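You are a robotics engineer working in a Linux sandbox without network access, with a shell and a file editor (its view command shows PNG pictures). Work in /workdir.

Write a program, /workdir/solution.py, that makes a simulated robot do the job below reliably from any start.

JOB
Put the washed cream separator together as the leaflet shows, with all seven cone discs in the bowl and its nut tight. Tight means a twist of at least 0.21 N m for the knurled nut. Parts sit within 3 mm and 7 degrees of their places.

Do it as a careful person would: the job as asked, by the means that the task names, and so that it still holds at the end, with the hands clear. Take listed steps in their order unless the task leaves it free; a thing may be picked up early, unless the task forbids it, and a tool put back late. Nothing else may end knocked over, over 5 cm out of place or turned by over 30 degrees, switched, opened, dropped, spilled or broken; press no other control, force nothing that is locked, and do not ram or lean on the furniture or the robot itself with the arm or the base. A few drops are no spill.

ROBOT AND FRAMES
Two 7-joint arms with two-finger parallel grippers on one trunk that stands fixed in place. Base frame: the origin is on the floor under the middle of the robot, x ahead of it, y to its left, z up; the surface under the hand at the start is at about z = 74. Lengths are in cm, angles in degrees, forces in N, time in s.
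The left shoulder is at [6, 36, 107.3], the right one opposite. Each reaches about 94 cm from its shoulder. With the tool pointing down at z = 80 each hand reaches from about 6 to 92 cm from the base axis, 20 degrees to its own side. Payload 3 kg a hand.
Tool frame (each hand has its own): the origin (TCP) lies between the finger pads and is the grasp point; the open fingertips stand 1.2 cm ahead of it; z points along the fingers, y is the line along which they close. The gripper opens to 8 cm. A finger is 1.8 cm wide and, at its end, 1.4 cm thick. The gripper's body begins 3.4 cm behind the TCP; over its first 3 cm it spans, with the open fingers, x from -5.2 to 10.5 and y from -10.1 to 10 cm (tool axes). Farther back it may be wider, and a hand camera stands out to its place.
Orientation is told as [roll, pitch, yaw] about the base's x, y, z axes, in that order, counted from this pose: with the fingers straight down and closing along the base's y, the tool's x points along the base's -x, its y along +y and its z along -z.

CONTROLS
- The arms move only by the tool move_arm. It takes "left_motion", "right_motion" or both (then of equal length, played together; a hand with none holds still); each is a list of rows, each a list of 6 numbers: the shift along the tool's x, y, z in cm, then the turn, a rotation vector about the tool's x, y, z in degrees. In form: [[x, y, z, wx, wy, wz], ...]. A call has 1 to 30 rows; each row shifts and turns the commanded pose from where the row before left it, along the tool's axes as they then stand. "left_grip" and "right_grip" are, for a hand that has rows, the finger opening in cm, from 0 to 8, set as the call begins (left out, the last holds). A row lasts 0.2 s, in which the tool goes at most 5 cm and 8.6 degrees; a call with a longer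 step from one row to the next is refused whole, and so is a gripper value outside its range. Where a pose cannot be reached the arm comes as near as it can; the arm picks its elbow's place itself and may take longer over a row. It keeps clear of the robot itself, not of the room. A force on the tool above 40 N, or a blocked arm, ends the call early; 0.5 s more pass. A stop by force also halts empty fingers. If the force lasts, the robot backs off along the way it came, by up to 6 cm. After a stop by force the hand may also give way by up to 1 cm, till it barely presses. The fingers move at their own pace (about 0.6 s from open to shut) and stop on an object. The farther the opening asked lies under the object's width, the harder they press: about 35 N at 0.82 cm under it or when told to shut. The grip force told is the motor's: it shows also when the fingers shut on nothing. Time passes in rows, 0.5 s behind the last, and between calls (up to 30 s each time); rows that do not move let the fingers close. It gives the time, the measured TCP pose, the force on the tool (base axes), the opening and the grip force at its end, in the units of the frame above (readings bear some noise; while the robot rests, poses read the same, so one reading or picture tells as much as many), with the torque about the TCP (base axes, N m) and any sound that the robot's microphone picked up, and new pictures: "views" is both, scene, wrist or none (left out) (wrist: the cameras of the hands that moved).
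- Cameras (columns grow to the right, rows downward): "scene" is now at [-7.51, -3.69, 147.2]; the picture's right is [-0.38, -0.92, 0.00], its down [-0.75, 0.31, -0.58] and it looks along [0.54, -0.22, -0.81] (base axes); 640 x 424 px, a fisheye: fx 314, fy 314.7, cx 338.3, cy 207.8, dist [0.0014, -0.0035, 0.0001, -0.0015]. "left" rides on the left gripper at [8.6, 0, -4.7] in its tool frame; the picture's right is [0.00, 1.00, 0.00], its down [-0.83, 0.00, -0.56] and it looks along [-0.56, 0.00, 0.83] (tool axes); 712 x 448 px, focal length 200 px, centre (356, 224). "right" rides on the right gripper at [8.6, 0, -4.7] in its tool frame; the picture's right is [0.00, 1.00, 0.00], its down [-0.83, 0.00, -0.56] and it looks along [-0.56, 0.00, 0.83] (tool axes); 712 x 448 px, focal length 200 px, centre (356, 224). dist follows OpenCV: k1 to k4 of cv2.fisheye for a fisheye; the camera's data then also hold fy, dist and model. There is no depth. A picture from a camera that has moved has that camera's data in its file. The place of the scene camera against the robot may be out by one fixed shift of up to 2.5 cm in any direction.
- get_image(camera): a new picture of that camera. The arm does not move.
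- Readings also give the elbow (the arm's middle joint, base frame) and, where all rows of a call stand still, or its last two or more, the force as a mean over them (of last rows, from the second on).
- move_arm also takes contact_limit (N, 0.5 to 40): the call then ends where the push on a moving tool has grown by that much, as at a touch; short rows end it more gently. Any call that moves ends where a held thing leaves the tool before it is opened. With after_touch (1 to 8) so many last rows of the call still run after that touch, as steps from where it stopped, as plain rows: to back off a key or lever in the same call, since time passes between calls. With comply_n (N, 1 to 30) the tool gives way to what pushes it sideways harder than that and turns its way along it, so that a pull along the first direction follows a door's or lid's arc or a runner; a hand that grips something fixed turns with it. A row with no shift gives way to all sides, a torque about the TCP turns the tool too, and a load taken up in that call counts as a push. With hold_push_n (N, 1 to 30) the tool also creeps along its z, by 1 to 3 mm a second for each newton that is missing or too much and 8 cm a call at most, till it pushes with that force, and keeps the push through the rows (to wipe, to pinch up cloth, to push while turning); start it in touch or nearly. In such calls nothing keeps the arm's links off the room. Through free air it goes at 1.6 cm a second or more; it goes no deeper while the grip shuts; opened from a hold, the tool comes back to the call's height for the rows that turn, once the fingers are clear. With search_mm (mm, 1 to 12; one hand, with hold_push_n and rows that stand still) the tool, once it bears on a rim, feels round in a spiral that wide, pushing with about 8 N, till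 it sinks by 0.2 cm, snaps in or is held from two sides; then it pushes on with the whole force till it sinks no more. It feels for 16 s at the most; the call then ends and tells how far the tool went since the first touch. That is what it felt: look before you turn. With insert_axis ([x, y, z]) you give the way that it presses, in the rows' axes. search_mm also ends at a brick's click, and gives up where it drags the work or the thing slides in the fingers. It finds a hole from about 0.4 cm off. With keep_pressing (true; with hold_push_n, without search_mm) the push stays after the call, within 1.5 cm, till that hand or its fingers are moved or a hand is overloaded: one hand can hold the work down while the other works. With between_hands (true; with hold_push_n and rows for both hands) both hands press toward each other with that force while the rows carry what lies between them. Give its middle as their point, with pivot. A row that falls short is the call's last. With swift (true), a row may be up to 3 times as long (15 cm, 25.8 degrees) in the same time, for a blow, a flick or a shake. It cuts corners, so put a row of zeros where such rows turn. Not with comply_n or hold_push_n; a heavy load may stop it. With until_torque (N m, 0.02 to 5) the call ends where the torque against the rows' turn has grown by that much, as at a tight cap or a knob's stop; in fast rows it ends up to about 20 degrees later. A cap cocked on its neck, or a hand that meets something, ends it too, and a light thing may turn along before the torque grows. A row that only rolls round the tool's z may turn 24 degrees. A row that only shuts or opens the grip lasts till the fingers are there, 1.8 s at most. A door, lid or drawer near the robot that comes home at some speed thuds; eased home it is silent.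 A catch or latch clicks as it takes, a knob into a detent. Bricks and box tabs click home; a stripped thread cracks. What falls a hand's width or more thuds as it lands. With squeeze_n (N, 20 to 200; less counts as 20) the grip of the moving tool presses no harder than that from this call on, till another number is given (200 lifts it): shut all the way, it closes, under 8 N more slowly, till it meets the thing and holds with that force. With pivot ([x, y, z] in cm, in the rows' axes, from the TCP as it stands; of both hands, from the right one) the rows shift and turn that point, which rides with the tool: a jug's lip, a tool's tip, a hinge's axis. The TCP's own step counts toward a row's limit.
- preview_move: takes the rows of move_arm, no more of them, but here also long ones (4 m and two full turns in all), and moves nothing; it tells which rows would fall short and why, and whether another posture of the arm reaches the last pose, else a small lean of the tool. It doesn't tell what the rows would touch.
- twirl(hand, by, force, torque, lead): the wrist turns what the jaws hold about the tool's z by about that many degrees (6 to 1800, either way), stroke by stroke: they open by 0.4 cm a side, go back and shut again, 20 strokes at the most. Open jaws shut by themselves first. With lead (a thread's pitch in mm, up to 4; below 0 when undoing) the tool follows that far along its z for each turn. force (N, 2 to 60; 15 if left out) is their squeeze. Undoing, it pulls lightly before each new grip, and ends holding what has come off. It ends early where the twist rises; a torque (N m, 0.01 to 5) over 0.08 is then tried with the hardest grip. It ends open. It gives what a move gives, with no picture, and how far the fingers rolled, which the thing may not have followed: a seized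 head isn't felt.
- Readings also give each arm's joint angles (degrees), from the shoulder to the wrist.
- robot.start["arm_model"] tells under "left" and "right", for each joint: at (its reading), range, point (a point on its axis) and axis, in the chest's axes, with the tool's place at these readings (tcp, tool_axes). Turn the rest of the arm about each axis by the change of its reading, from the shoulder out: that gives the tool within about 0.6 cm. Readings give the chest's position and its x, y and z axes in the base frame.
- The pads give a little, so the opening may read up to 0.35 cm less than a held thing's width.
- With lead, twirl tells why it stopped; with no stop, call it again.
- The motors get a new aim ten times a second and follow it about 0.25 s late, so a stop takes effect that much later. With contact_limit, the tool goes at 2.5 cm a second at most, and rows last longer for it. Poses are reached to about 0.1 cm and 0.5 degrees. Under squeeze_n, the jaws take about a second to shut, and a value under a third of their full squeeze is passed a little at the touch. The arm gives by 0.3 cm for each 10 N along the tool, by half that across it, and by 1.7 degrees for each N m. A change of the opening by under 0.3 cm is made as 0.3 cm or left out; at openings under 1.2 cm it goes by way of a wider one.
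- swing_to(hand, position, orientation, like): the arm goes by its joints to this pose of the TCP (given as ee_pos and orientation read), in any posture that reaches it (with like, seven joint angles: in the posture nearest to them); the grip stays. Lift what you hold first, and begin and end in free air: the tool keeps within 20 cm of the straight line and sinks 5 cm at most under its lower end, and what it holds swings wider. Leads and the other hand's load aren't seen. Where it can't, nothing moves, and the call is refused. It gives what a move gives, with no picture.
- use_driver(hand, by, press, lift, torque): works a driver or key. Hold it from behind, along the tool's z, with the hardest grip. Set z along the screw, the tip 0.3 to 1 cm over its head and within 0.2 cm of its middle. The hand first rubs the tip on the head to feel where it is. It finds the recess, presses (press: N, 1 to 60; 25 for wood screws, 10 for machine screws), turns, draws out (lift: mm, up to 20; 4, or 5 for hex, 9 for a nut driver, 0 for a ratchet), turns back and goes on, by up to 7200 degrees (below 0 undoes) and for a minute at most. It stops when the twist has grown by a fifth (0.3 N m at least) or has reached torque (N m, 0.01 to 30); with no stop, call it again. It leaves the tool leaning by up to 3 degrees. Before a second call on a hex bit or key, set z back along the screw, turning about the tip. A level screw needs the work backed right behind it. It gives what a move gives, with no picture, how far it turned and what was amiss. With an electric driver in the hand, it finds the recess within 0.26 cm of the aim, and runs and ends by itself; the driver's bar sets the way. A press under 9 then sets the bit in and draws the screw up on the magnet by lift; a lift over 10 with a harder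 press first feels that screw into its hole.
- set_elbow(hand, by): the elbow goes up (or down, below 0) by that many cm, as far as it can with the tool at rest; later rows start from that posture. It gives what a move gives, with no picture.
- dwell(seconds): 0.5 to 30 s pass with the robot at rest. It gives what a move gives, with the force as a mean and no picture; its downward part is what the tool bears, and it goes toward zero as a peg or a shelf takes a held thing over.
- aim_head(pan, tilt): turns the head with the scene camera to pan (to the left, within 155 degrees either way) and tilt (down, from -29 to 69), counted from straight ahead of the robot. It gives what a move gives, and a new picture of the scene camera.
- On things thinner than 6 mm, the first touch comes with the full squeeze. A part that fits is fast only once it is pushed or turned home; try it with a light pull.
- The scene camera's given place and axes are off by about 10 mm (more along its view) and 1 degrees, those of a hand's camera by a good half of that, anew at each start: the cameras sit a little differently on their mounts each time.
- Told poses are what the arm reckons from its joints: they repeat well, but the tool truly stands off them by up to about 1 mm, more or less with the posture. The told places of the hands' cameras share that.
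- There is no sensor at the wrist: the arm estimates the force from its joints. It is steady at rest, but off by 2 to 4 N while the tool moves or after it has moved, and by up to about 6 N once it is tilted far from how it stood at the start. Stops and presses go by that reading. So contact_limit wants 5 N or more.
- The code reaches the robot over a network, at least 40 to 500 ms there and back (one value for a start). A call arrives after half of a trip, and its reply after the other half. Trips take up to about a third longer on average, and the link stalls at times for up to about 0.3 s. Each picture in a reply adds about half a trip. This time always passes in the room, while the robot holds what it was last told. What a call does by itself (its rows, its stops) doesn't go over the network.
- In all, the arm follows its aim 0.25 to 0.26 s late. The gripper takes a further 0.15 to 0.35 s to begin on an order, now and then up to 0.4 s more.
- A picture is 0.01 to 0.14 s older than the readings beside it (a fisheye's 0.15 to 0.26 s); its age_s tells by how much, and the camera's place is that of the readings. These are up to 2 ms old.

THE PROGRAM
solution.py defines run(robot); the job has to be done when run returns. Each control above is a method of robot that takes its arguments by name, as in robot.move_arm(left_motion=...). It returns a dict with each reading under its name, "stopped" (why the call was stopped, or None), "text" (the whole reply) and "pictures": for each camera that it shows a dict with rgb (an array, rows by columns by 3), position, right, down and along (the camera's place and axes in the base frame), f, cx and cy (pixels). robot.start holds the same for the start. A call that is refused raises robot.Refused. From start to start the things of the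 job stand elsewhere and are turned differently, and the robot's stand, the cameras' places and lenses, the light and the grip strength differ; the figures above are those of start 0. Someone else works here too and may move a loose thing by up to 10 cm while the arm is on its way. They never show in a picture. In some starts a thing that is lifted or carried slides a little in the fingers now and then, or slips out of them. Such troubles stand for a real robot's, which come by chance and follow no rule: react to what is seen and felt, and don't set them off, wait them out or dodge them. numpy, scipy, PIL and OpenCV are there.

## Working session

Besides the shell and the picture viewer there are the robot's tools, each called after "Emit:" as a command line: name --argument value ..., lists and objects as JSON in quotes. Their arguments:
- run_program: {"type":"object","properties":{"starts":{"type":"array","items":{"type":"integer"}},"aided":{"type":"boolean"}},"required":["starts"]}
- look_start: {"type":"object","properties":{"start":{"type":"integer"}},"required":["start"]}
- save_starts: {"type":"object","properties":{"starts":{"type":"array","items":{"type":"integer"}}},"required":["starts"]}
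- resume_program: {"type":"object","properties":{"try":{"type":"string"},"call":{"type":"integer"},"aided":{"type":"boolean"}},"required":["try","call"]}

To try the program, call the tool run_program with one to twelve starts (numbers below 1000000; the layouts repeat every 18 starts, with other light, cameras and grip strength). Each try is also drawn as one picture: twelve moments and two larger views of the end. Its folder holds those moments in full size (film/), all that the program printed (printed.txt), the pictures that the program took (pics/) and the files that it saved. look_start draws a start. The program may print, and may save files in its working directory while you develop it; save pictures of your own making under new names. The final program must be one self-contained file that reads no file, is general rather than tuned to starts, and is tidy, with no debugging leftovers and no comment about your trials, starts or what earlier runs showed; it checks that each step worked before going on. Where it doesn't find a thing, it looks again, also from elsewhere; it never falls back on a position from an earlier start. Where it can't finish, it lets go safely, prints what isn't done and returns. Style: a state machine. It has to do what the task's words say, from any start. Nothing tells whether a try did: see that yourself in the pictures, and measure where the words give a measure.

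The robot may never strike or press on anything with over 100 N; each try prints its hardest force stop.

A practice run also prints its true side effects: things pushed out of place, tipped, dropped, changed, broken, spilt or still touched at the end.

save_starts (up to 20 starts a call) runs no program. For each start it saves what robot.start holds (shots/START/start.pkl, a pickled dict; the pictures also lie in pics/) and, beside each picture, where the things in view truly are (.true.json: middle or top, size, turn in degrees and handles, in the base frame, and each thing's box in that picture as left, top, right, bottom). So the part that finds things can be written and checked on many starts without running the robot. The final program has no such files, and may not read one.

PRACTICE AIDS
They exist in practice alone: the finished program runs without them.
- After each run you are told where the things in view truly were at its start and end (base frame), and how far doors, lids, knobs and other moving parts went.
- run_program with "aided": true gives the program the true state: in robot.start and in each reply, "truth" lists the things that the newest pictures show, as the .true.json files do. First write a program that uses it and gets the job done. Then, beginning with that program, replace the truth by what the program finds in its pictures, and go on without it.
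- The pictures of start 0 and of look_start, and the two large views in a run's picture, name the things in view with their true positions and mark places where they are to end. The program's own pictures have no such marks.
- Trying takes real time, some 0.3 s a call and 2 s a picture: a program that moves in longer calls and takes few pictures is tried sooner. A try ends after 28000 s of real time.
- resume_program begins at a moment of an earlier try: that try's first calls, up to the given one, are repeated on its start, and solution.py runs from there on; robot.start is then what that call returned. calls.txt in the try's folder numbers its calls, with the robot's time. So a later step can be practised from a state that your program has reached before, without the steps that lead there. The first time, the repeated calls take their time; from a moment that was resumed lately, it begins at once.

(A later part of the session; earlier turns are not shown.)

```bash
cd /workdir && cat src/c_*.py
```

```text
# ---------------------------------------------------------------------------- pictures

LENS = Pose([8.57, 0, -4.76], turn([0, -34.2, 0]) @ spin(90))
FINGER_BLOCKS = [
    np.vstack([lattice([-0.85, 0.85], [0.1, 1.35], [1.15]),
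               lattice([-0.85, 0.85], [0.1, 1.75], [-0.7])]),
    np.vstack([lattice([-0.85, 0.85], [0.9, 1.75], [-0.7]),
               lattice([-0.85, 0.85], [1.9, 3.1], [-2.5]), lattice([-1, 1], [1.3, 3], [-4.5])])]
PALM_BLOCK = lattice([-2, 2.4], [-11, 11], [-3.4, -7])
NO_SHIFT = np.zeros((1, 3))
PACKING = 100


def pack(image):
    """An image of small numbers in half the memory."""
    return (image * PACKING).round().astype(np.int16)


def sample(image, pixels):
    """A packed image's values between its pixels; zero outside it."""
    flat = pixels.reshape(-1, 2)
    padded = np.zeros(((len(flat) // 512 + 1) * 512, 2), np.float32)
    padded[:len(flat)] = flat
    values = cv2.remap(image, padded.reshape(-1, 512, 2), None, cv2.INTER_LINEAR)
    values = values.reshape(len(padded), -1)[:len(flat)] / np.float32(PACKING)
    return values.reshape(pixels.shape[:-1] + image.shape[2:])


def ramp(value, zero, one):
    return np.clip((value - zero) / (one - zero), 0, 1)


def tint(rgb, colour):
    """How well each pixel fits a colour, from 0 to 1."""
    red, green, blue = cv2.split(rgb.astype(np.float32))
    warm, gold = np.log((red + 8) / (green + 8)), np.log((green + 8) / (blue + 8))
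    bright = np.maximum(red, np.maximum(green, blue))
    if colour == "yellow":
        return ramp(gold - warm, 0.2, 0.45)
    if colour == "blue":
        return ramp(gold, 0.03, -0.1)
    if colour == "red":
        return ramp(warm - gold, 0.15, 0.35)
    if colour == "orange":
        return (ramp(warm, 0.53, 0.68) * ramp(abs(warm - gold - 0.12), 0.57, 0.42)
                * ramp(bright, 70, 100))
    if colour == "black":
        return ramp(bright, 125, 90) * ramp(warm + gold, 0.9, 0.65) * ramp(gold, -0.1, 0)
    return ramp(warm + gold, 0.8, 0.55) * ramp(warm + gold, -0.3, -0.1) * ramp(bright, 55, 85)


class Offset:
    """A small unknown shift and turn, with the spread expected of each of its six numbers."""

    def __init__(self, spread):
        self.spread = np.array(spread, float)
        self.value = np.zeros(6)

    @property
    def pose(self):
        return Pose(self.value[:3], turn(self.value[3:]))


class Thing:
    """A shape at a guessed pose, which pictures correct by an offset within a frame."""

    def __init__(self, kind, pose, spread=(1, 1, 0.02, 0.1, 0.1, 5), frame=None):
        self.kind, self.shape = kind, SHAPES[kind]
        self.guess, self.frame = pose, frame or Pose(pose.p)
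        self.offset = Offset(spread)
        self.pose = pose
        self.score = 0.0

    def update(self):
        self.pose = self.frame @ self.offset.pose @ self.frame.inverse() @ self.guess

    @property
    def middle(self):
        return self.pose(self.shape.height / 2 * UP)

    def hides(self, points, eye):
        ray, gap = unit(eye - points), self.middle - points
        size = np.hypot(self.shape.radius, self.shape.height / 2)
        hidden = length(np.cross(gap, ray)) < size
        if hidden.any():
            hidden[hidden] = self.shape.hides(self.pose.local(points[hidden]), self.pose.local(eye))
        return hidden


class View:
    """One picture of a hand camera."""

    def __init__(self, picture, mount, opening):
        axes = np.array([picture["right"], picture["down"], picture["along"]], float).T
        left, _, right = np.linalg.svd(axes)
        self.told = Pose(picture["position"], left @ right)
        self.focal = float(picture["f"])
        self.centre = np.array([picture["cx"], picture["cy"]], np.float32) - 0.5
        self.mount, self.opening = mount, opening
        self.drift = Offset([0.03] * 3 + [0.05] * 3)
        rgb = cv2.GaussianBlur(np.asarray(picture["rgb"], np.float32), (0, 0), 0.7)
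        gx, gy = cv2.Scharr(rgb, cv2.CV_32F, 1, 0) / 32, cv2.Scharr(rgb, cv2.CV_32F, 0, 1) / 32
        xx, yy, xy = ((a * b).sum(2) for a, b in ((gx, gx), (gy, gy), (gx, gy)))
        grain = np.dstack([xx - yy, 2 * xy]) / (xx + yy + 7 ** 2)[..., None]
        self.rgb, self.gx, self.gy = rgb.round().astype(np.uint8), pack(gx), pack(gy)
        self.grain = pack(cv2.GaussianBlur(grain, (0, 0), 0.8))
        self.tints = {}
        self.update()
        self.mask_hand()

    def update(self):
        self.pose = self.told @ self.drift.pose @ self.mount.pose

    def pixel(self, local):
        return self.focal * local[..., :2] / np.maximum(local[..., 2:], 0.5) + self.centre

    def project(self, points):
        return self.pixel(self.pose.local(points))

    def mask_hand(self):
        """Mark the pixels: 2 where they are free, 1 where they show the camera's own hand."""
        lens = LENS @ self.mount.pose
        blocks = [(block + [0, self.opening / 2, 0]) * [1, side, 1]
                  for block in FINGER_BLOCKS for side in (-1, 1)] + [PALM_BLOCK]
        free = np.zeros(self.rgb.shape[:2], np.uint8)
        free[2:-2, 2:-2] = 2 * PACKING
        for block in blocks:
            corners = self.pixel(lens.local(block)).round().astype(np.int32)
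            cv2.fillConvexPoly(free, cv2.convexHull(corners), PACKING)
        self.free = cv2.erode(free, np.ones((3, 3), np.uint8))

    def cover(self, things):
        """An image that marks the pixels which the things take up."""
        image = np.zeros(self.free.shape, np.uint8)
        for thing in things:
            shape = thing.shape
            blocks = [np.vstack([shape.circle(r, z, 2) for r, z in side]) for side in shape.sides]
            for block in blocks + [shape.edges[length(shape.edges[:, :2]) > shape.radius + 0.1]]:
                local = self.pose.local(thing.pose(block[:, :3]))
                if len(block) and local[:, 2].min() > 2:
                    corners = self.pixel(local).round().astype(np.int32)
                    cv2.fillConvexPoly(image, cv2.convexHull(corners), PACKING)
        return cv2.dilate(image, np.ones((9, 9), np.uint8))

    def sees(self, points, others=()):
        seen = self.read(self.free, points, NO_SHIFT)[1][0]
        for other in others:
            seen &= ~other.hides(points, self.pose.p)
        return seen

    def edges(self, shape, pose):
        """A shape's visible edge points, with their normals in the picture."""
        points, tangents = shape.visible_edges(pose.local(self.pose.p))
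        along = unit(self.project(pose(points + 0.01 * tangents)) - self.project(pose(points)))
        return pose(points), along[:, ::-1] * [-1, 1]

    def tint(self, colour, widened):
        if colour not in self.tints:
            exact = pack(tint(self.rgb, colour)).astype(np.uint8)
            self.tints = {colour: (exact, cv2.dilate(exact, np.ones((5, 5), np.uint8)))}
        return self.tints[colour][widened]

    def read(self, image, points, shifts):
        """An image's values at the points under each shift, and where they are in view."""
        x, y, depth = (a + b[:, None] for a, b in zip(self.pose.local(points).T.astype(np.float32),
                                                      (shifts @ self.pose.R).T.astype(np.float32)))
        scale = self.focal / np.maximum(depth, 0.5)
        pixels = np.stack([x * scale + self.centre[0], y * scale + self.centre[1]], -1)
        _, by_y, by_depth = LENS.R[0].astype(np.float32)
        before_fingers = by_y * y + by_depth * depth > 0.9 - float(LENS(self.mount.value[:3])[0])
        seen = (sample(self.free, pixels) + before_fingers >= 2) & (depth > 2)
        return sample(image, pixels), seen

    def edge_gaps(self, points, normals, reach):
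        """Distance in pixels from each point to an edge along its normal, and trust in it."""
        steps = span(reach + 0.5, 0.5)
        pixels = self.project(points)[:, None] + steps[:, None] * normals[:, None]
        gx, gy = sample(self.gx, pixels), sample(self.gy, pixels)
        nx, ny = normals[:, 0, None, None], normals[:, 1, None, None]
        across, along = length(gx * nx + gy * ny), length(gx * ny - gy * nx)
        inner = across[:, 1:-1]
        peaks = ((inner >= across[:, :-2]) & (inner > across[:, 2:])
                 & (inner > 2 * along[:, 1:-1]) & (inner > 3))
        best = (peaks * inner / (inner + 25) * np.exp(-0.5 * (steps[1:-1] / reach) ** 2)).argmax(1)
        rows = np.arange(len(best))
        before, peak, after = (across[rows, best + i] for i in range(3))
        gaps = steps[best + 1] + (before - after) / np.minimum(before - 2 * peak + after, -1e-6) / 4
        found = peaks[rows, best]
        return np.where(found, gaps, 0), found * peak / (peak + 12)


def by_camera(views):
    mounts = {id(view.mount): view.mount for view in views}.values()
    return [[view for view in views if view.mount is mount] for mount in mounts]


def motion_rows(frame, points, slopes):
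    """How pixel gaps change with a shift and a turn (in degrees) of points within a frame."""
    slopes = slopes @ frame.R
    return np.hstack([slopes, np.radians(np.cross(frame.local(points), slopes))])


def adjust(views, things, reaches, scenery=(), offsets=None):
    """Fit the offsets (those of the things, unless given) to the edges in the views."""
    offsets = offsets or [thing.offset for thing in things]
    slots = {id(offset): np.arange(6 * i, 6 * i + 6) for i, offset in enumerate(offsets)}
    for reach in reaches:
        normal = np.diag(np.concatenate([offset.spread for offset in offsets]) ** -2)
        pull = -normal @ np.concatenate([offset.value for offset in offsets])
        for view, thing in itertools.product(views, things):
            if length(thing.pose.p - view.pose.p) > 55:
                continue
            points, normals = view.edges(thing.shape, thing.pose)
            others = [other for other in (*things, *scenery)
                      if other is not thing and length(other.pose.p - thing.pose.p) < 25]
            seen = view.sees(points, others)
            points, normals = points[seen], normals[seen]
            gaps, trust = view.edge_gaps(points, normals, reach)
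            trust /= 1 + (gaps / max(0.5, reach / 3)) ** 2
            local = view.pose.local(points)
            depthwise = -(normals * local[:, :2]).sum(1) / local[:, 2]
            slopes = view.focal / local[:, 2:] * np.c_[normals, depthwise] @ view.pose.R.T
            moved = thing.frame.shifted(thing.frame.R @ thing.offset.value[:3])
            camera_rows = -motion_rows(view.pose, points, slopes)
            terms = [(slots[id(offset)], rows) for offset, rows in (
                (thing.offset, motion_rows(moved, points, slopes)),
                (view.mount, camera_rows), (view.drift, camera_rows)) if id(offset) in slots]
            if terms:
                slot, rows = (np.hstack(column) for column in zip(*terms))
                normal[np.ix_(slot, slot)] += rows.T @ (rows * trust[:, None])
                pull[slot] += rows.T @ (trust * gaps)
        for offset, step in zip(offsets, np.linalg.solve(normal, pull).reshape(-1, 6)):
            offset.value += step
        for item in (*views, *things):
            item.update()


def thin_out(points, count):
    return np.linspace(0, len(points) - 1, min(count, len(points))).astype(int)


def mean_over_views(views, pose, shifts, scenery, detail, marks_in):
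    """Weighted mean of the evidence at a shape's marks, for each of the shifts."""
    total, count = np.zeros((2, len(shifts)))
    for view in views:
        points, image, factors = marks_in(view)
        chosen = thin_out(points, detail)
        weight = (20 / max(20, length(pose.p - view.pose.p))) ** 2 / max(1, len(chosen))
        for other in scenery:
            hidden = other.hides(points[chosen], view.pose.p)
            chosen = chosen[~hidden]
            count += 0.3 * weight * hidden.sum()
        values, seen = view.read(image, points[chosen], shifts)
        if factors is not None:
            values = values[..., 0] * factors[0][chosen] + values[..., 1] * factors[1][chosen]
        total += weight * (values * seen).sum(1)
        count += weight * seen.sum(1)
    return total / (count + 0.03)


def colour_match(views, shape, pose, shifts=NO_SHIFT, scenery=(), widened=False):
    def marks_in(view):
        skin = shape.visible_skin(pose.local(view.pose.p))
        return pose(skin), view.tint(shape.colour, widened), None

    return mean_over_views(views, pose, shifts, scenery, 30, marks_in)


def likeness(views, shape, pose, shifts=NO_SHIFT, scenery=(), detail=400):
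    """How well the views show the shape at the pose, from 0 to 1, for each of the shifts."""
    def marks_in(view):
        points, normals = view.edges(shape, pose)
        nx, ny = normals.T.astype(np.float32)
        return points, view.grain, (nx * nx - ny * ny, 2 * nx * ny)

    outline = mean_over_views(views, pose, shifts, scenery, detail, marks_in)
    colour = colour_match(views, shape, pose, shifts, scenery)
    return np.maximum(outline, 0) * ramp(colour, -0.2, 0.6)


def find_mount(views, thing):
    """Correct a camera's shift on its mount by a thing seen from all sides; gives its pose."""
    shifts = lattice(span(3, 0.15), span(3, 0.15), span(1.5, 0.75))
    rows, wanted, trust = [], [], []
    for view in views:
        axes = turn(lean(unit(view.pose.p - thing.middle))).T
        scores = likeness([view], thing.shape, thing.pose, shifts @ axes, detail=120)
        rows.append(np.c_[axes[:2, :2], -axes[:2] @ view.told.R])
        wanted.append(shifts[scores.argmax(), :2])
        trust += [scores.max() ** 2] * 2
    rows, wanted, weights = np.vstack(rows), np.hstack(wanted), np.array(trust)
    for _ in range(10):
        answer = np.linalg.lstsq(rows * weights[:, None], wanted * weights, rcond=None)[0]
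        weights = trust / np.hypot(0.15, rows @ answer - wanted)
    views[0].mount.value[:3] += answer[2:]
    for view in views:
        view.update()
        view.mask_hand()
    return thing.pose.shifted([*answer[:2], 0]).at_height(TABLE)


def search(views, kind, rests, area, count=4):
    """The best matches of a kind of thing within an area, in any of its resting poses."""
    shape, tile = SHAPES[kind], 12.0
    coarse = lattice(span(tile / 2, 1), span(tile / 2, 1), [0])
    fine = lattice(span(1 / 3, 1 / 3), span(1 / 3, 1 / 3), [0])
    hits = []
    for centre in lattice(*(np.arange(a + tile / 2, b + tile / 2, tile) for a, b in area), [0]):
        corners = centre + TABLE * UP + lattice([-5, 0, 5], [-5, 0, 5], [2])
        merit = [view.sees(corners).mean() / length(corners[4] - view.pose.p) for view in views]
        near = [views[i] for i in np.argsort(merit)[-4:] if merit[i] > 0]
        for rest in rests:
            pose = rest.shifted(centre)
            coloured = coarse[colour_match(near, shape, pose, coarse, widened=True) > 0.4]
            shifts = (coloured[:, None] + fine).reshape(-1, 3)
            if len(shifts):
                scores = likeness(near, shape, pose, shifts, detail=90)
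                while scores.max() > 0.1:
                    best = shifts[scores.argmax()]
                    hits.append((scores.max(), pose.shifted(best), near))
                    scores[length(shifts - best) < 3] = 0
    found = []
    for _, pose, near in sorted(hits, key=lambda hit: -hit[0]):
        thing = Thing(kind, pose)
        if len(found) < count and all(length(thing.middle - other.middle) > 2 for other in found):
            adjust(near, [thing], (2.5, 2, 1.5))
            thing.score = likeness(near, shape, thing.pose)[0]
            found.append(thing)
    return sorted(found, key=lambda thing: -thing.score)
```

```bash
cd /workdir && cat src/d_*.py
```

```text
# ---------------------------------------------------------------------------- the scene

SEEN = 0.3


def column(pose, half, radius, top, bore=-np.inf):
    """An obstacle that stands on the table: a rounded box or a tube, as one row of numbers."""
    return [*pose.p[:2], *pose.R[:2, 0], *half, radius, bore, top]


def columns_of(thing):
    """A few columns that cover a thing in its present pose; a casing's wall is a tube."""
    pose, shape = thing.pose, thing.shape
    radii, heights = np.vstack([shape.outline, np.mean(shape.sides, 1)]).T
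    centres = pose(np.outer(heights, UP))
    tops = centres[:, 2] + radii * np.sin(np.radians(pose.tilt))
    wall = (thing.kind in CASINGS and pose.tilt < 3) & (radii > 4.5) & (heights > 1.5)
    bores = np.where(wall, radii - 0.32, -np.inf)
    kept = []
    for i in np.argsort(-tops - radii):
        if not any(tops[j] > tops[i] - 0.2 and bores[j] <= bores[i] + 0.4
                   and radii[j] + 0.2 > radii[i] + length(centres[i, :2] - centres[j, :2])
                   for j in kept):
            kept.append(i)
    columns = [column(Pose(centres[i]), (0, 0), radii[i], tops[i], bores[i]) for i in kept]
    if thing.kind in SPOUT_YAW:
        for point in pose(lattice([5.9, 7.1, 8.3, 9.5], [0], [3.5])):
            columns.append(column(Pose(point), (0, 0), 1.1, point[2]))
    if thing.kind == "drive":
        columns += [column(pose, (6.2, 6.6), 0, TABLE + 0.8),
                    column(pose @ Pose([-5.2, 0, 0]), (0.8, 3.2), 0, TABLE + 3.4)]
    return columns


def clearance(balls, columns):
    """Distance from each ball (x, y, z, radius) to the nearest of the columns."""
    nearest = np.full(balls.shape[:-1], 50.0, np.float32)
    px, py, pz, size = np.moveaxis(balls.astype(np.float32), -1, 0)
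    for x, y, cos, sin, half_x, half_y, radius, bore, top in np.array(columns, np.float32):
        a = abs((px - x) * cos + (py - y) * sin) - half_x
        b = abs((py - y) * cos - (px - x) * sin) - half_y
        aside = outside(a, b)
        nearest = np.minimum(nearest, outside(np.maximum(aside - radius, bore - aside), pz - top))
    return nearest - size


def outside(a, b):
    """Signed distance to a corner, given the signed distances to its two faces."""
    return np.where((a > 0) & (b > 0), np.sqrt(a * a + b * b), np.maximum(a, b))


def best_pose(views, kind, poses, shifts=NO_SHIFT, scenery=()):
    """The pose and shift under which the views show the kind best."""
    scores = np.array([likeness(views, SHAPES[kind], pose, shifts, scenery, 150) for pose in poses])
    i, j = np.unravel_index(scores.argmax(), scores.shape)
    return poses[i].shifted(shifts[j])


def nearest_views(views, point, count=5):
    seeing = [view for view in views if view.sees(point + lattice([-2, 2], [-2, 2], [2])).any()]
    return sorted(seeing, key=lambda view: length(view.pose.p - point))[:count]


def fitted(views, thing, reaches, scenery):
    """The thing, fitted to the edges in the views and scored."""
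    adjust(views, [thing], reaches, scenery)
    thing.score = likeness(views, thing.shape, thing.pose, scenery=scenery)[0]
    return thing


def refit(views, thing, reach, scenery):
    """The thing as the views show it, within a reach of where it was believed to be."""
    pose = thing.pose
    for half, step in ((reach, 0.15), (0.15, 0.05)):
        shifts = lattice(span(half, step), span(half, step), [0])
        pose = best_pose(views, thing.kind, [pose], shifts, scenery)
    if thing.kind == "base" or pose.tilt > 3:
        return fitted(views, Thing(thing.kind, pose, (1, 1, 0.3, 4, 4, 5)), (3, 2, 2, 1.5), scenery)
    return fitted(views, Thing(thing.kind, pose), (2, 1.5, 1.5), scenery)


def refit_held(views, thing, tool, scenery):
    """A thing in the fingers, where it may have slid or swung between the pads."""
    swung = [tool @ Pose(R=turn([0, pitch, 0])) @ tool.inverse() @ thing.pose
             for pitch in span(24, 3)]
    down = lattice([0], [0], np.arange(-1.6, -0.2, 0.08))
    anywhere = lattice(span(1.2, 0.12), span(0.1, 0.1), span(1.2, 0.12)) @ tool.R.T
    best = None
    for poses, shifts, margin in (([thing.pose], NO_SHIFT, 0), ([thing.pose], down, 0.05),
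                                  (swung, NO_SHIFT, 0.05), (swung, anywhere, 0.12)):
        pose = best_pose(views, thing.kind, poses, shifts, scenery)
        found = fitted(views, Thing(thing.kind, pose, (0.1, 0.1, 0.04, 1, 2, 1), tool),
                       (4, 3, 2, 1.5), scenery)
        if not best or found.score > max(SEEN, best.score + margin):
            best = found
    return best


def refit_seated(views, thing, scenery):
    """A thing on the stack, where it may have stuck above its seat."""
    play = 0.3 if thing.kind == "float" else 0.03
    shifts = np.vstack([lattice(span(3 * play, 0.2), span(3 * play, 0.2), np.arange(-0.6, 4, 0.08)),
                        lattice(*[span(0.36 * (thing.kind in CASINGS), 0.06)] * 2, [0])])
    pose = best_pose(views, thing.kind, [thing.pose], shifts, scenery)
    if thing.kind in SPOUT_YAW:
        pose = best_yaw(views, Thing(thing.kind, pose), span(60, 2)).pose
    return fitted(views, Thing(thing.kind, pose, (play, play, 0.3, 3, 3, 3)), (3, 2, 1.5, 1.5),
                  scenery)


def fit_anyhow(views, kind, middle, scenery):
    """A thing of a kind that lies near a point in any attitude."""
    shape = SHAPES[kind]
    half = 0.9 + 0.15 * max(2 * shape.radius, shape.height)
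    coarse, fine = (lattice(*[span(reach, reach / count)] * 3)
                    for reach, count in ((half, 5), (half / 5, 2)))
    hits = []
    for R in tilted(range(0, 91 if kind in REVERSIBLE else 181, 15)):
        pose = Pose(middle - R[:, 2] * shape.height / 2, R)
        pose = pose.shifted(max(0, TABLE - shape.lowest(pose)[2]) * UP)
        shifts = coarse[shape.lowest(pose)[2] + coarse[:, 2] > TABLE - 0.5]
        scores = likeness(views, shape, pose, shifts, scenery, 70)
        hits.append((scores.max(), pose.shifted(shifts[scores.argmax()])))
    found = []
    for _, pose in sorted(hits, key=lambda hit: -hit[0])[:8] + hits[:1]:
        for reaches in ((6, 4, 4, 3, 2), (3, 2, 1.5)):
            pose = best_pose(views, kind, [pose], fine, scenery)
            frame = Pose(pose(shape.height / 2 * UP))
            thing = fitted(views, Thing(kind, pose, (1, 1, 1, 9, 9, 9), frame), reaches, scenery)
            if kind in SPOUT_YAW:
                thing = best_yaw(views, thing, span(180, 4))
            pose = thing.pose
        found.append(thing)
    upright = max(found, key=lambda thing: thing.score - (thing.pose.tilt > 10))
    level = Pose(upright.middle - shape.height / 2 * UP, spin(upright.pose.yaw))
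    level = fitted(views, Thing(kind, level, (1, 1, 1, 0.1, 0.1, 5)), (3, 2, 1.5), scenery)
    return max(found + [level], key=lambda thing: belief(views, thing) + 0.04 * (thing is level))


def belief(views, thing):
    """A fit's score; more if it accounts for many edges, less if it is sunk into the table."""
    edges = sum(len(view.edges(thing.shape, thing.pose)[0]) for view in views)
    sunk = max(0, TABLE - 0.2 - thing.shape.lowest(thing.pose)[2])
    return thing.score + 0.12 * np.log(1 + edges) - 0.15 * sunk


def yaw_scores(views, thing, yaws, scenery=()):
    """How well a thing's straight edges match the views when it is turned by each of the yaws."""
    shape = thing.shape
    if thing.kind in CHANNELS:
        shape, scenery = CHANNELS[thing.kind], [thing, *scenery]
    return np.array([likeness(views, shape, thing.pose @ Pose(R=spin(yaw)), NO_SHIFT, scenery,
                              2000)[0] for yaw in yaws])


def best_yaw(views, thing, yaws):
    """The thing, turned about its axis so that its straight edges match the views."""
    near = nearest_views(views, thing.pose.p, 6)
    pose = thing.pose @ Pose(R=spin(yaws[yaw_scores(near, thing, yaws).argmax()]))
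    return fitted(near, Thing(thing.kind, pose), (3, 2, 1.5), ())


def spout_turn(views, spout, scenery):
    """How far a spout's channel is seen turned from the spout's pose; NaN if it isn't seen."""
    yaws = span(180, 1.5)
    scores = yaw_scores(views, spout, yaws, scenery)
    return yaws[scores.argmax()] if scores.max() > SEEN else np.nan


def spout_shift(before, after, spout):
    """How far a spout's channel has moved between two views from the same place."""
    points = spout.pose(lattice(np.arange(7, 11, 0.15), span(1.35, 0.15), [2.6]))
    shifts = lattice(span(0.6, 0.03), span(0.6, 0.03), [0])
    changes = (after.read(after.grain, points, shifts)[0]
               - before.read(before.grain, points, NO_SHIFT)[0])
    return length(shifts[(changes ** 2).sum((1, 2)).argmin()])


class Scene:
    """Where everything stands: the drive, the loose parts, the stack and the furniture."""

    def __init__(self):
        self.drive = self.holder = None
        self.steps, self.loose, self.stack = list(STEPS), [], []
        self.boards, self.pegs, self.furniture = [], [], []

    @property
    def things(self):
        return [self.drive] + self.stack + self.loose

    @property
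    def kinds(self):
        return [kind for kind, _ in self.steps]

    def others(self, thing):
        return [other for other in self.things if other is not thing]

    def columns(self, things):
        fixed = self.boards + self.pegs + self.furniture
        return fixed + [row for thing in things for row in columns_of(thing)]

    def seat(self, step):
        """Where the part of a step belongs: on its carrier, as near the axis as the play allows."""
        kind, height = self.steps[step]
        drive = self.drive.pose
        carriers = [drive] + [thing.pose for thing in self.stack if thing.kind in CASINGS]
        aside = (carriers[-1].p - drive.p) * [1, 1, 0]
        play = 0 if kind == "stopper" else min(0.09, length(aside))
        return Pose(drive.p + aside - play * unit(aside) + height * UP,
                    spin(drive.yaw + SPOUT_YAW.get(kind, 0)))

    def at_step(self, step, without):
        """The scene as it will be when a later step begins."""
        future = copy.copy(self)
        future.stack = [Thing(self.kinds[i], self.seat(i)) for i in range(step)]
        future.loose = [t for t in self.loose if t.kind in self.kinds[step:] and t is not without]
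        return future

    def on_stack(self, pose):
        return length((pose.p - self.drive.pose.p)[:2]) < 5 and pose.p[2] > TABLE + 4

    def on_table(self, points, margin):
        local = self.drive.pose.local(points)
        return (abs(local[..., :2] - [11.7, 0]) < np.array([35.5, 66.3]) - margin).all(-1)

    def table_area(self):
        corners = self.drive.pose(lattice([-24, 40], [-66, 66], [0]))
        return list(zip(corners.min(0), corners.max(0) - 1))[:2]

    def missing(self):
        """The kinds of the parts that have not been found."""
        wanted = self.kinds
        for thing in self.loose + self.stack:
            wanted.remove(thing.kind)
        return wanted

    def find_drive(self, views):
        """Find the drive in either camera's views; tells whether it is there."""
        for own in by_camera(views):
            for found in search(own, "drive", [Pose(TABLE * UP)], ((30, 90), (-54, 42)))[:1]:
                if found.score > (self.drive.score if self.drive else 0.35):
                    self.drive = best_yaw(own, found, span(42, 3))
                    self.find_furniture(own)
        return bool(self.drive)

    def find_parts(self, views):
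        """Find the parts on the draining boards, and from them the boards; then the rest."""
        self.loose = []
        self.take_matches(views, RACK_HEIGHT.items())
        if not set(self.missing()) & set(RACK_HEIGHT):
            self.place_boards()
            kinds = self.missing()
            self.take_matches(views, [(kind, 0) for kind in kinds]
                              + [(kind, BOARD) for kind in kinds if SHAPES[kind].radius < 4])
        return not self.missing()

    def take_matches(self, views, rests):
        """Search for kinds at their heights; where two claim one place, the better match wins."""
        matches = [thing for kind, height in rests
                   for thing in search(views, kind, [Pose((TABLE + height) * UP)],
                                       self.table_area(), 10 if kind == "disc" else 4)
                   if height != BOARD or self.ground(thing.pose.p) > TABLE]
        for thing in sorted(matches, key=lambda thing: -thing.score):
            if thing.score > 0.2 and thing.kind in self.missing() and self.has_room_for(thing):
                spout = thing.kind in SPOUT_YAW
                self.loose.append(best_yaw(views, thing, span(180, 3)) if spout else thing)

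    def ground(self, points):
        """Height of the table or the board under a point (or points)."""
        balls = np.insert(points * [1, 1, 0] + TABLE * UP, 3, 0, axis=-1)
        return TABLE + BOARD * (clearance(balls, self.boards) < 0.5)

    def has_room_for(self, thing):
        return all(length((thing.middle - other.middle)[:2])
                   > 0.7 * (thing.shape.radius + other.shape.radius) for other in self.things)

    def knows(self, thing):
        """Whether a match is only a second sight of a known thing."""
        reach = 0.22 if self.on_stack(thing.pose) else 1.0
        return any(length(thing.middle - other.middle) < reach for other in self.things
                   if other.shape.colour == thing.shape.colour)

    def vanished(self, view, things):
        """Those of the things that the view ought to show clearly, and doesn't."""
        shifts, gone = lattice(span(0.45, 0.15), span(0.45, 0.15), [0]), []
        for thing in things:
            shape, pose, others = thing.shape, thing.pose, self.others(thing)
            if (length(pose.p - view.pose.p) < 35
                    and view.sees(view.edges(shape, pose)[0], others).mean() > 0.7
                    and likeness([view], shape, pose, shifts, others).max() < 0.2):
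                gone.append(thing)
        return gone

    def sightings(self, views, kind, area):
        """Points at which a lost part may be: by its outline at rest, then by its colour."""
        shape, middles = SHAPES[kind], []
        rests = [shape.resting(R, TABLE + height) for height in (0, BOARD)
                 for R in tilted((0, *FALLEN_TILTS.get(kind, ())))]
        rests += [Pose((TABLE + RACK_HEIGHT[kind]) * UP)] if kind in RACK_HEIGHT else []
        for thing in search(views, kind, rests, area, 14):
            if (thing.score > 0.2 and self.has_room_for(thing) and self.on_table(thing.middle, 1)
                    and clearance(np.append(thing.middle, 0), self.furniture) > 0
                    and all(length(thing.middle - middle) > 3 for middle in middles)):
                middles.append(thing.middle)
        yield from middles[:2]
        yield from self.strays(views, kind)

    def strays(self, views, kind):
        """Middles of the patches of a kind's colour that no known thing accounts for."""
        shape, drive = SHAPES[kind], self.drive.pose
        points = drive(np.vstack([
            lattice(np.arange(-24, 40, 0.6), span(66, 0.6), np.arange(0.4, 6.5, 0.7)),
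            lattice(span(7, 0.6), span(7, 0.6), np.arange(6.7, 26, 0.7))]))
        votes = np.zeros(len(points))
        for view in views:
            colour, seen = view.read(view.tint(shape.colour, True), points, NO_SHIFT)
            votes += seen[0] & (colour[0] > 0.6)
        points = points[votes > 1]
        points = points[clearance(np.insert(points, 3, 0, axis=1), self.furniture) > 0.5]
        votes, vetoes = np.zeros((2, len(points)))
        for view in views:
            colour, seen = view.read(view.tint(shape.colour, True), points, NO_SHIFT)
            seen = seen[0] & (length(points - view.pose.p) < 55)
            known = view.read(view.cover(self.things), points, NO_SHIFT)[0][0] > 0
            votes += (seen & ~known) * ramp(colour[0], 0.4, 1)
            vetoes += seen & ~known & (colour[0] < 0.3)
        points = points[(votes > 1.5) & (votes > 5 * vetoes)]
        size, middles = np.hypot(shape.radius, shape.height / 2), []
        points = points[thin_out(points, 4000)]
        while len(points) > 5 and len(middles) < 2:
            neighbours = cKDTree(points).query_ball_point(points, size, return_length=True)
            middle = points[neighbours.argmax()]
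            for _ in range(3):
                middle = points[length(points - middle) < 1.6 * size].mean(0)
            middles.append(middle)
            points = points[length(points - middle) > 1.6 * size]
        return middles

    def calibrate(self, views):
        """Fit the cameras' mounts and the places of all things to one another."""
        mounts = [own[0].mount for own in by_camera(views)]
        for drifts in ([], [view.drift for view in views]):
            offsets = mounts + drifts + [thing.offset for thing in self.things]
            adjust(views, self.things, (3, 2, 1.5, 1.5), offsets=offsets)
            self.loose = [refit(nearest_views(views, thing.pose.p), thing, 0.5, self.others(thing))
                          for thing in self.loose]

    def register(self, view):
        """Correct a view for the arm's small errors, by the drive and what stands on it."""
        marks = [self.drive] + [t for t in self.stack if t.kind not in ("ring", "disc", "float")]
        view.drift = Offset([0.05, 0.05, 0.015, 0.03, 0.03, 0.03])
        scenery = [thing for thing in self.things if thing not in marks]
        adjust([view], marks, (2.5, 2, 1.5), scenery, [view.drift])

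    def refit_top(self, view):
        """Measure where the stack's top part stands within its play; tells whether it is there."""
        top = self.stack[-1]
        found = refit([view], top, 0.6, self.others(top))
        if found.score > SEEN:
            self.stack[-1] = Thing(top.kind, Pose(found.pose.at_height(top.pose.p[2]).p))
        return found.score > SEEN / 2

    def unstack(self, step):
        """Count the parts from a step on as loose again; the stopper stays in the vat."""
        if self.kinds[-1] == "stopper":
            self.steps[-2:] = [("stopped vat", self.steps[-2][1])]
        self.loose += map(Thing, self.kinds[step:], [thing.pose for thing in self.stack[step:]])
        del self.stack[step:]

    def place_boards(self):
        """Place the draining boards with their pegs and rails, by the parts that rest on them."""
        pegs = np.array([thing.pose.p for thing in self.loose if thing.kind in ("disc", "neck")])
        centre, size, yaw = cv2.minAreaRect(pegs[:, :2].astype(np.float32))
        ring, stopper = (next(thing.pose.p for thing in self.loose if thing.kind == kind)
                         for kind in ("ring", "stopper"))
        self.holder = Pose(stopper)
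        large = Pose([*centre, 0], spin(yaw))
        small = Pose(ring + 1.2 * unit(ring - stopper), spin(bearing(ring - stopper) + 90))
        self.boards = [column(large, np.array(size) / 2 + 3.7, 0, TABLE + BOARD),
                       column(small, (3.8, 10.6), 0, TABLE + BOARD)]
        self.pegs = [column(Pose(peg), (0, 0), 0.8, TABLE + 4.5) for peg in pegs]
        self.pegs += [column(Pose(stopper), (0, 0), 1.4, TABLE + 2.7),
                      column(small @ Pose([0, -6.4, 0]), (0, 0), 0.7, TABLE + 2.3)]
        self.pegs += [column(small @ Pose([0, y, 0]), (3.4, 0.3), 0, TABLE + 1.5) for y in (0, 2.4)]

    def find_furniture(self, views):
        """Place the leaflet and the two walls beside the table."""
        poses = [self.drive.pose @ Pose([26, 0, 0], spin(yaw)) for yaw in span(24, 1.5)]
        pose = best_pose(views, "leaflet", poses, lattice(span(14, 0.35), span(24, 8), [0]))
        pose = best_pose(views, "leaflet", [pose], lattice([0], span(20, 0.3), [0]) @ pose.R.T)
        self.furniture = [column(pose @ Pose([(x + 17) / 2, 0, 0]), ((17 - x) / 2, 21.1), 0,
                                 TABLE + 3.1 + x * 1.73) for x in np.arange(0, 15, 1.5)]
        self.furniture += [column(self.drive.pose @ Pose([0, 77, 0]), (80, 10), 0, WALL_TOP),
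                           column(self.drive.pose @ Pose([58, 0, 0]), (10, 80), 0, WALL_TOP)]
```

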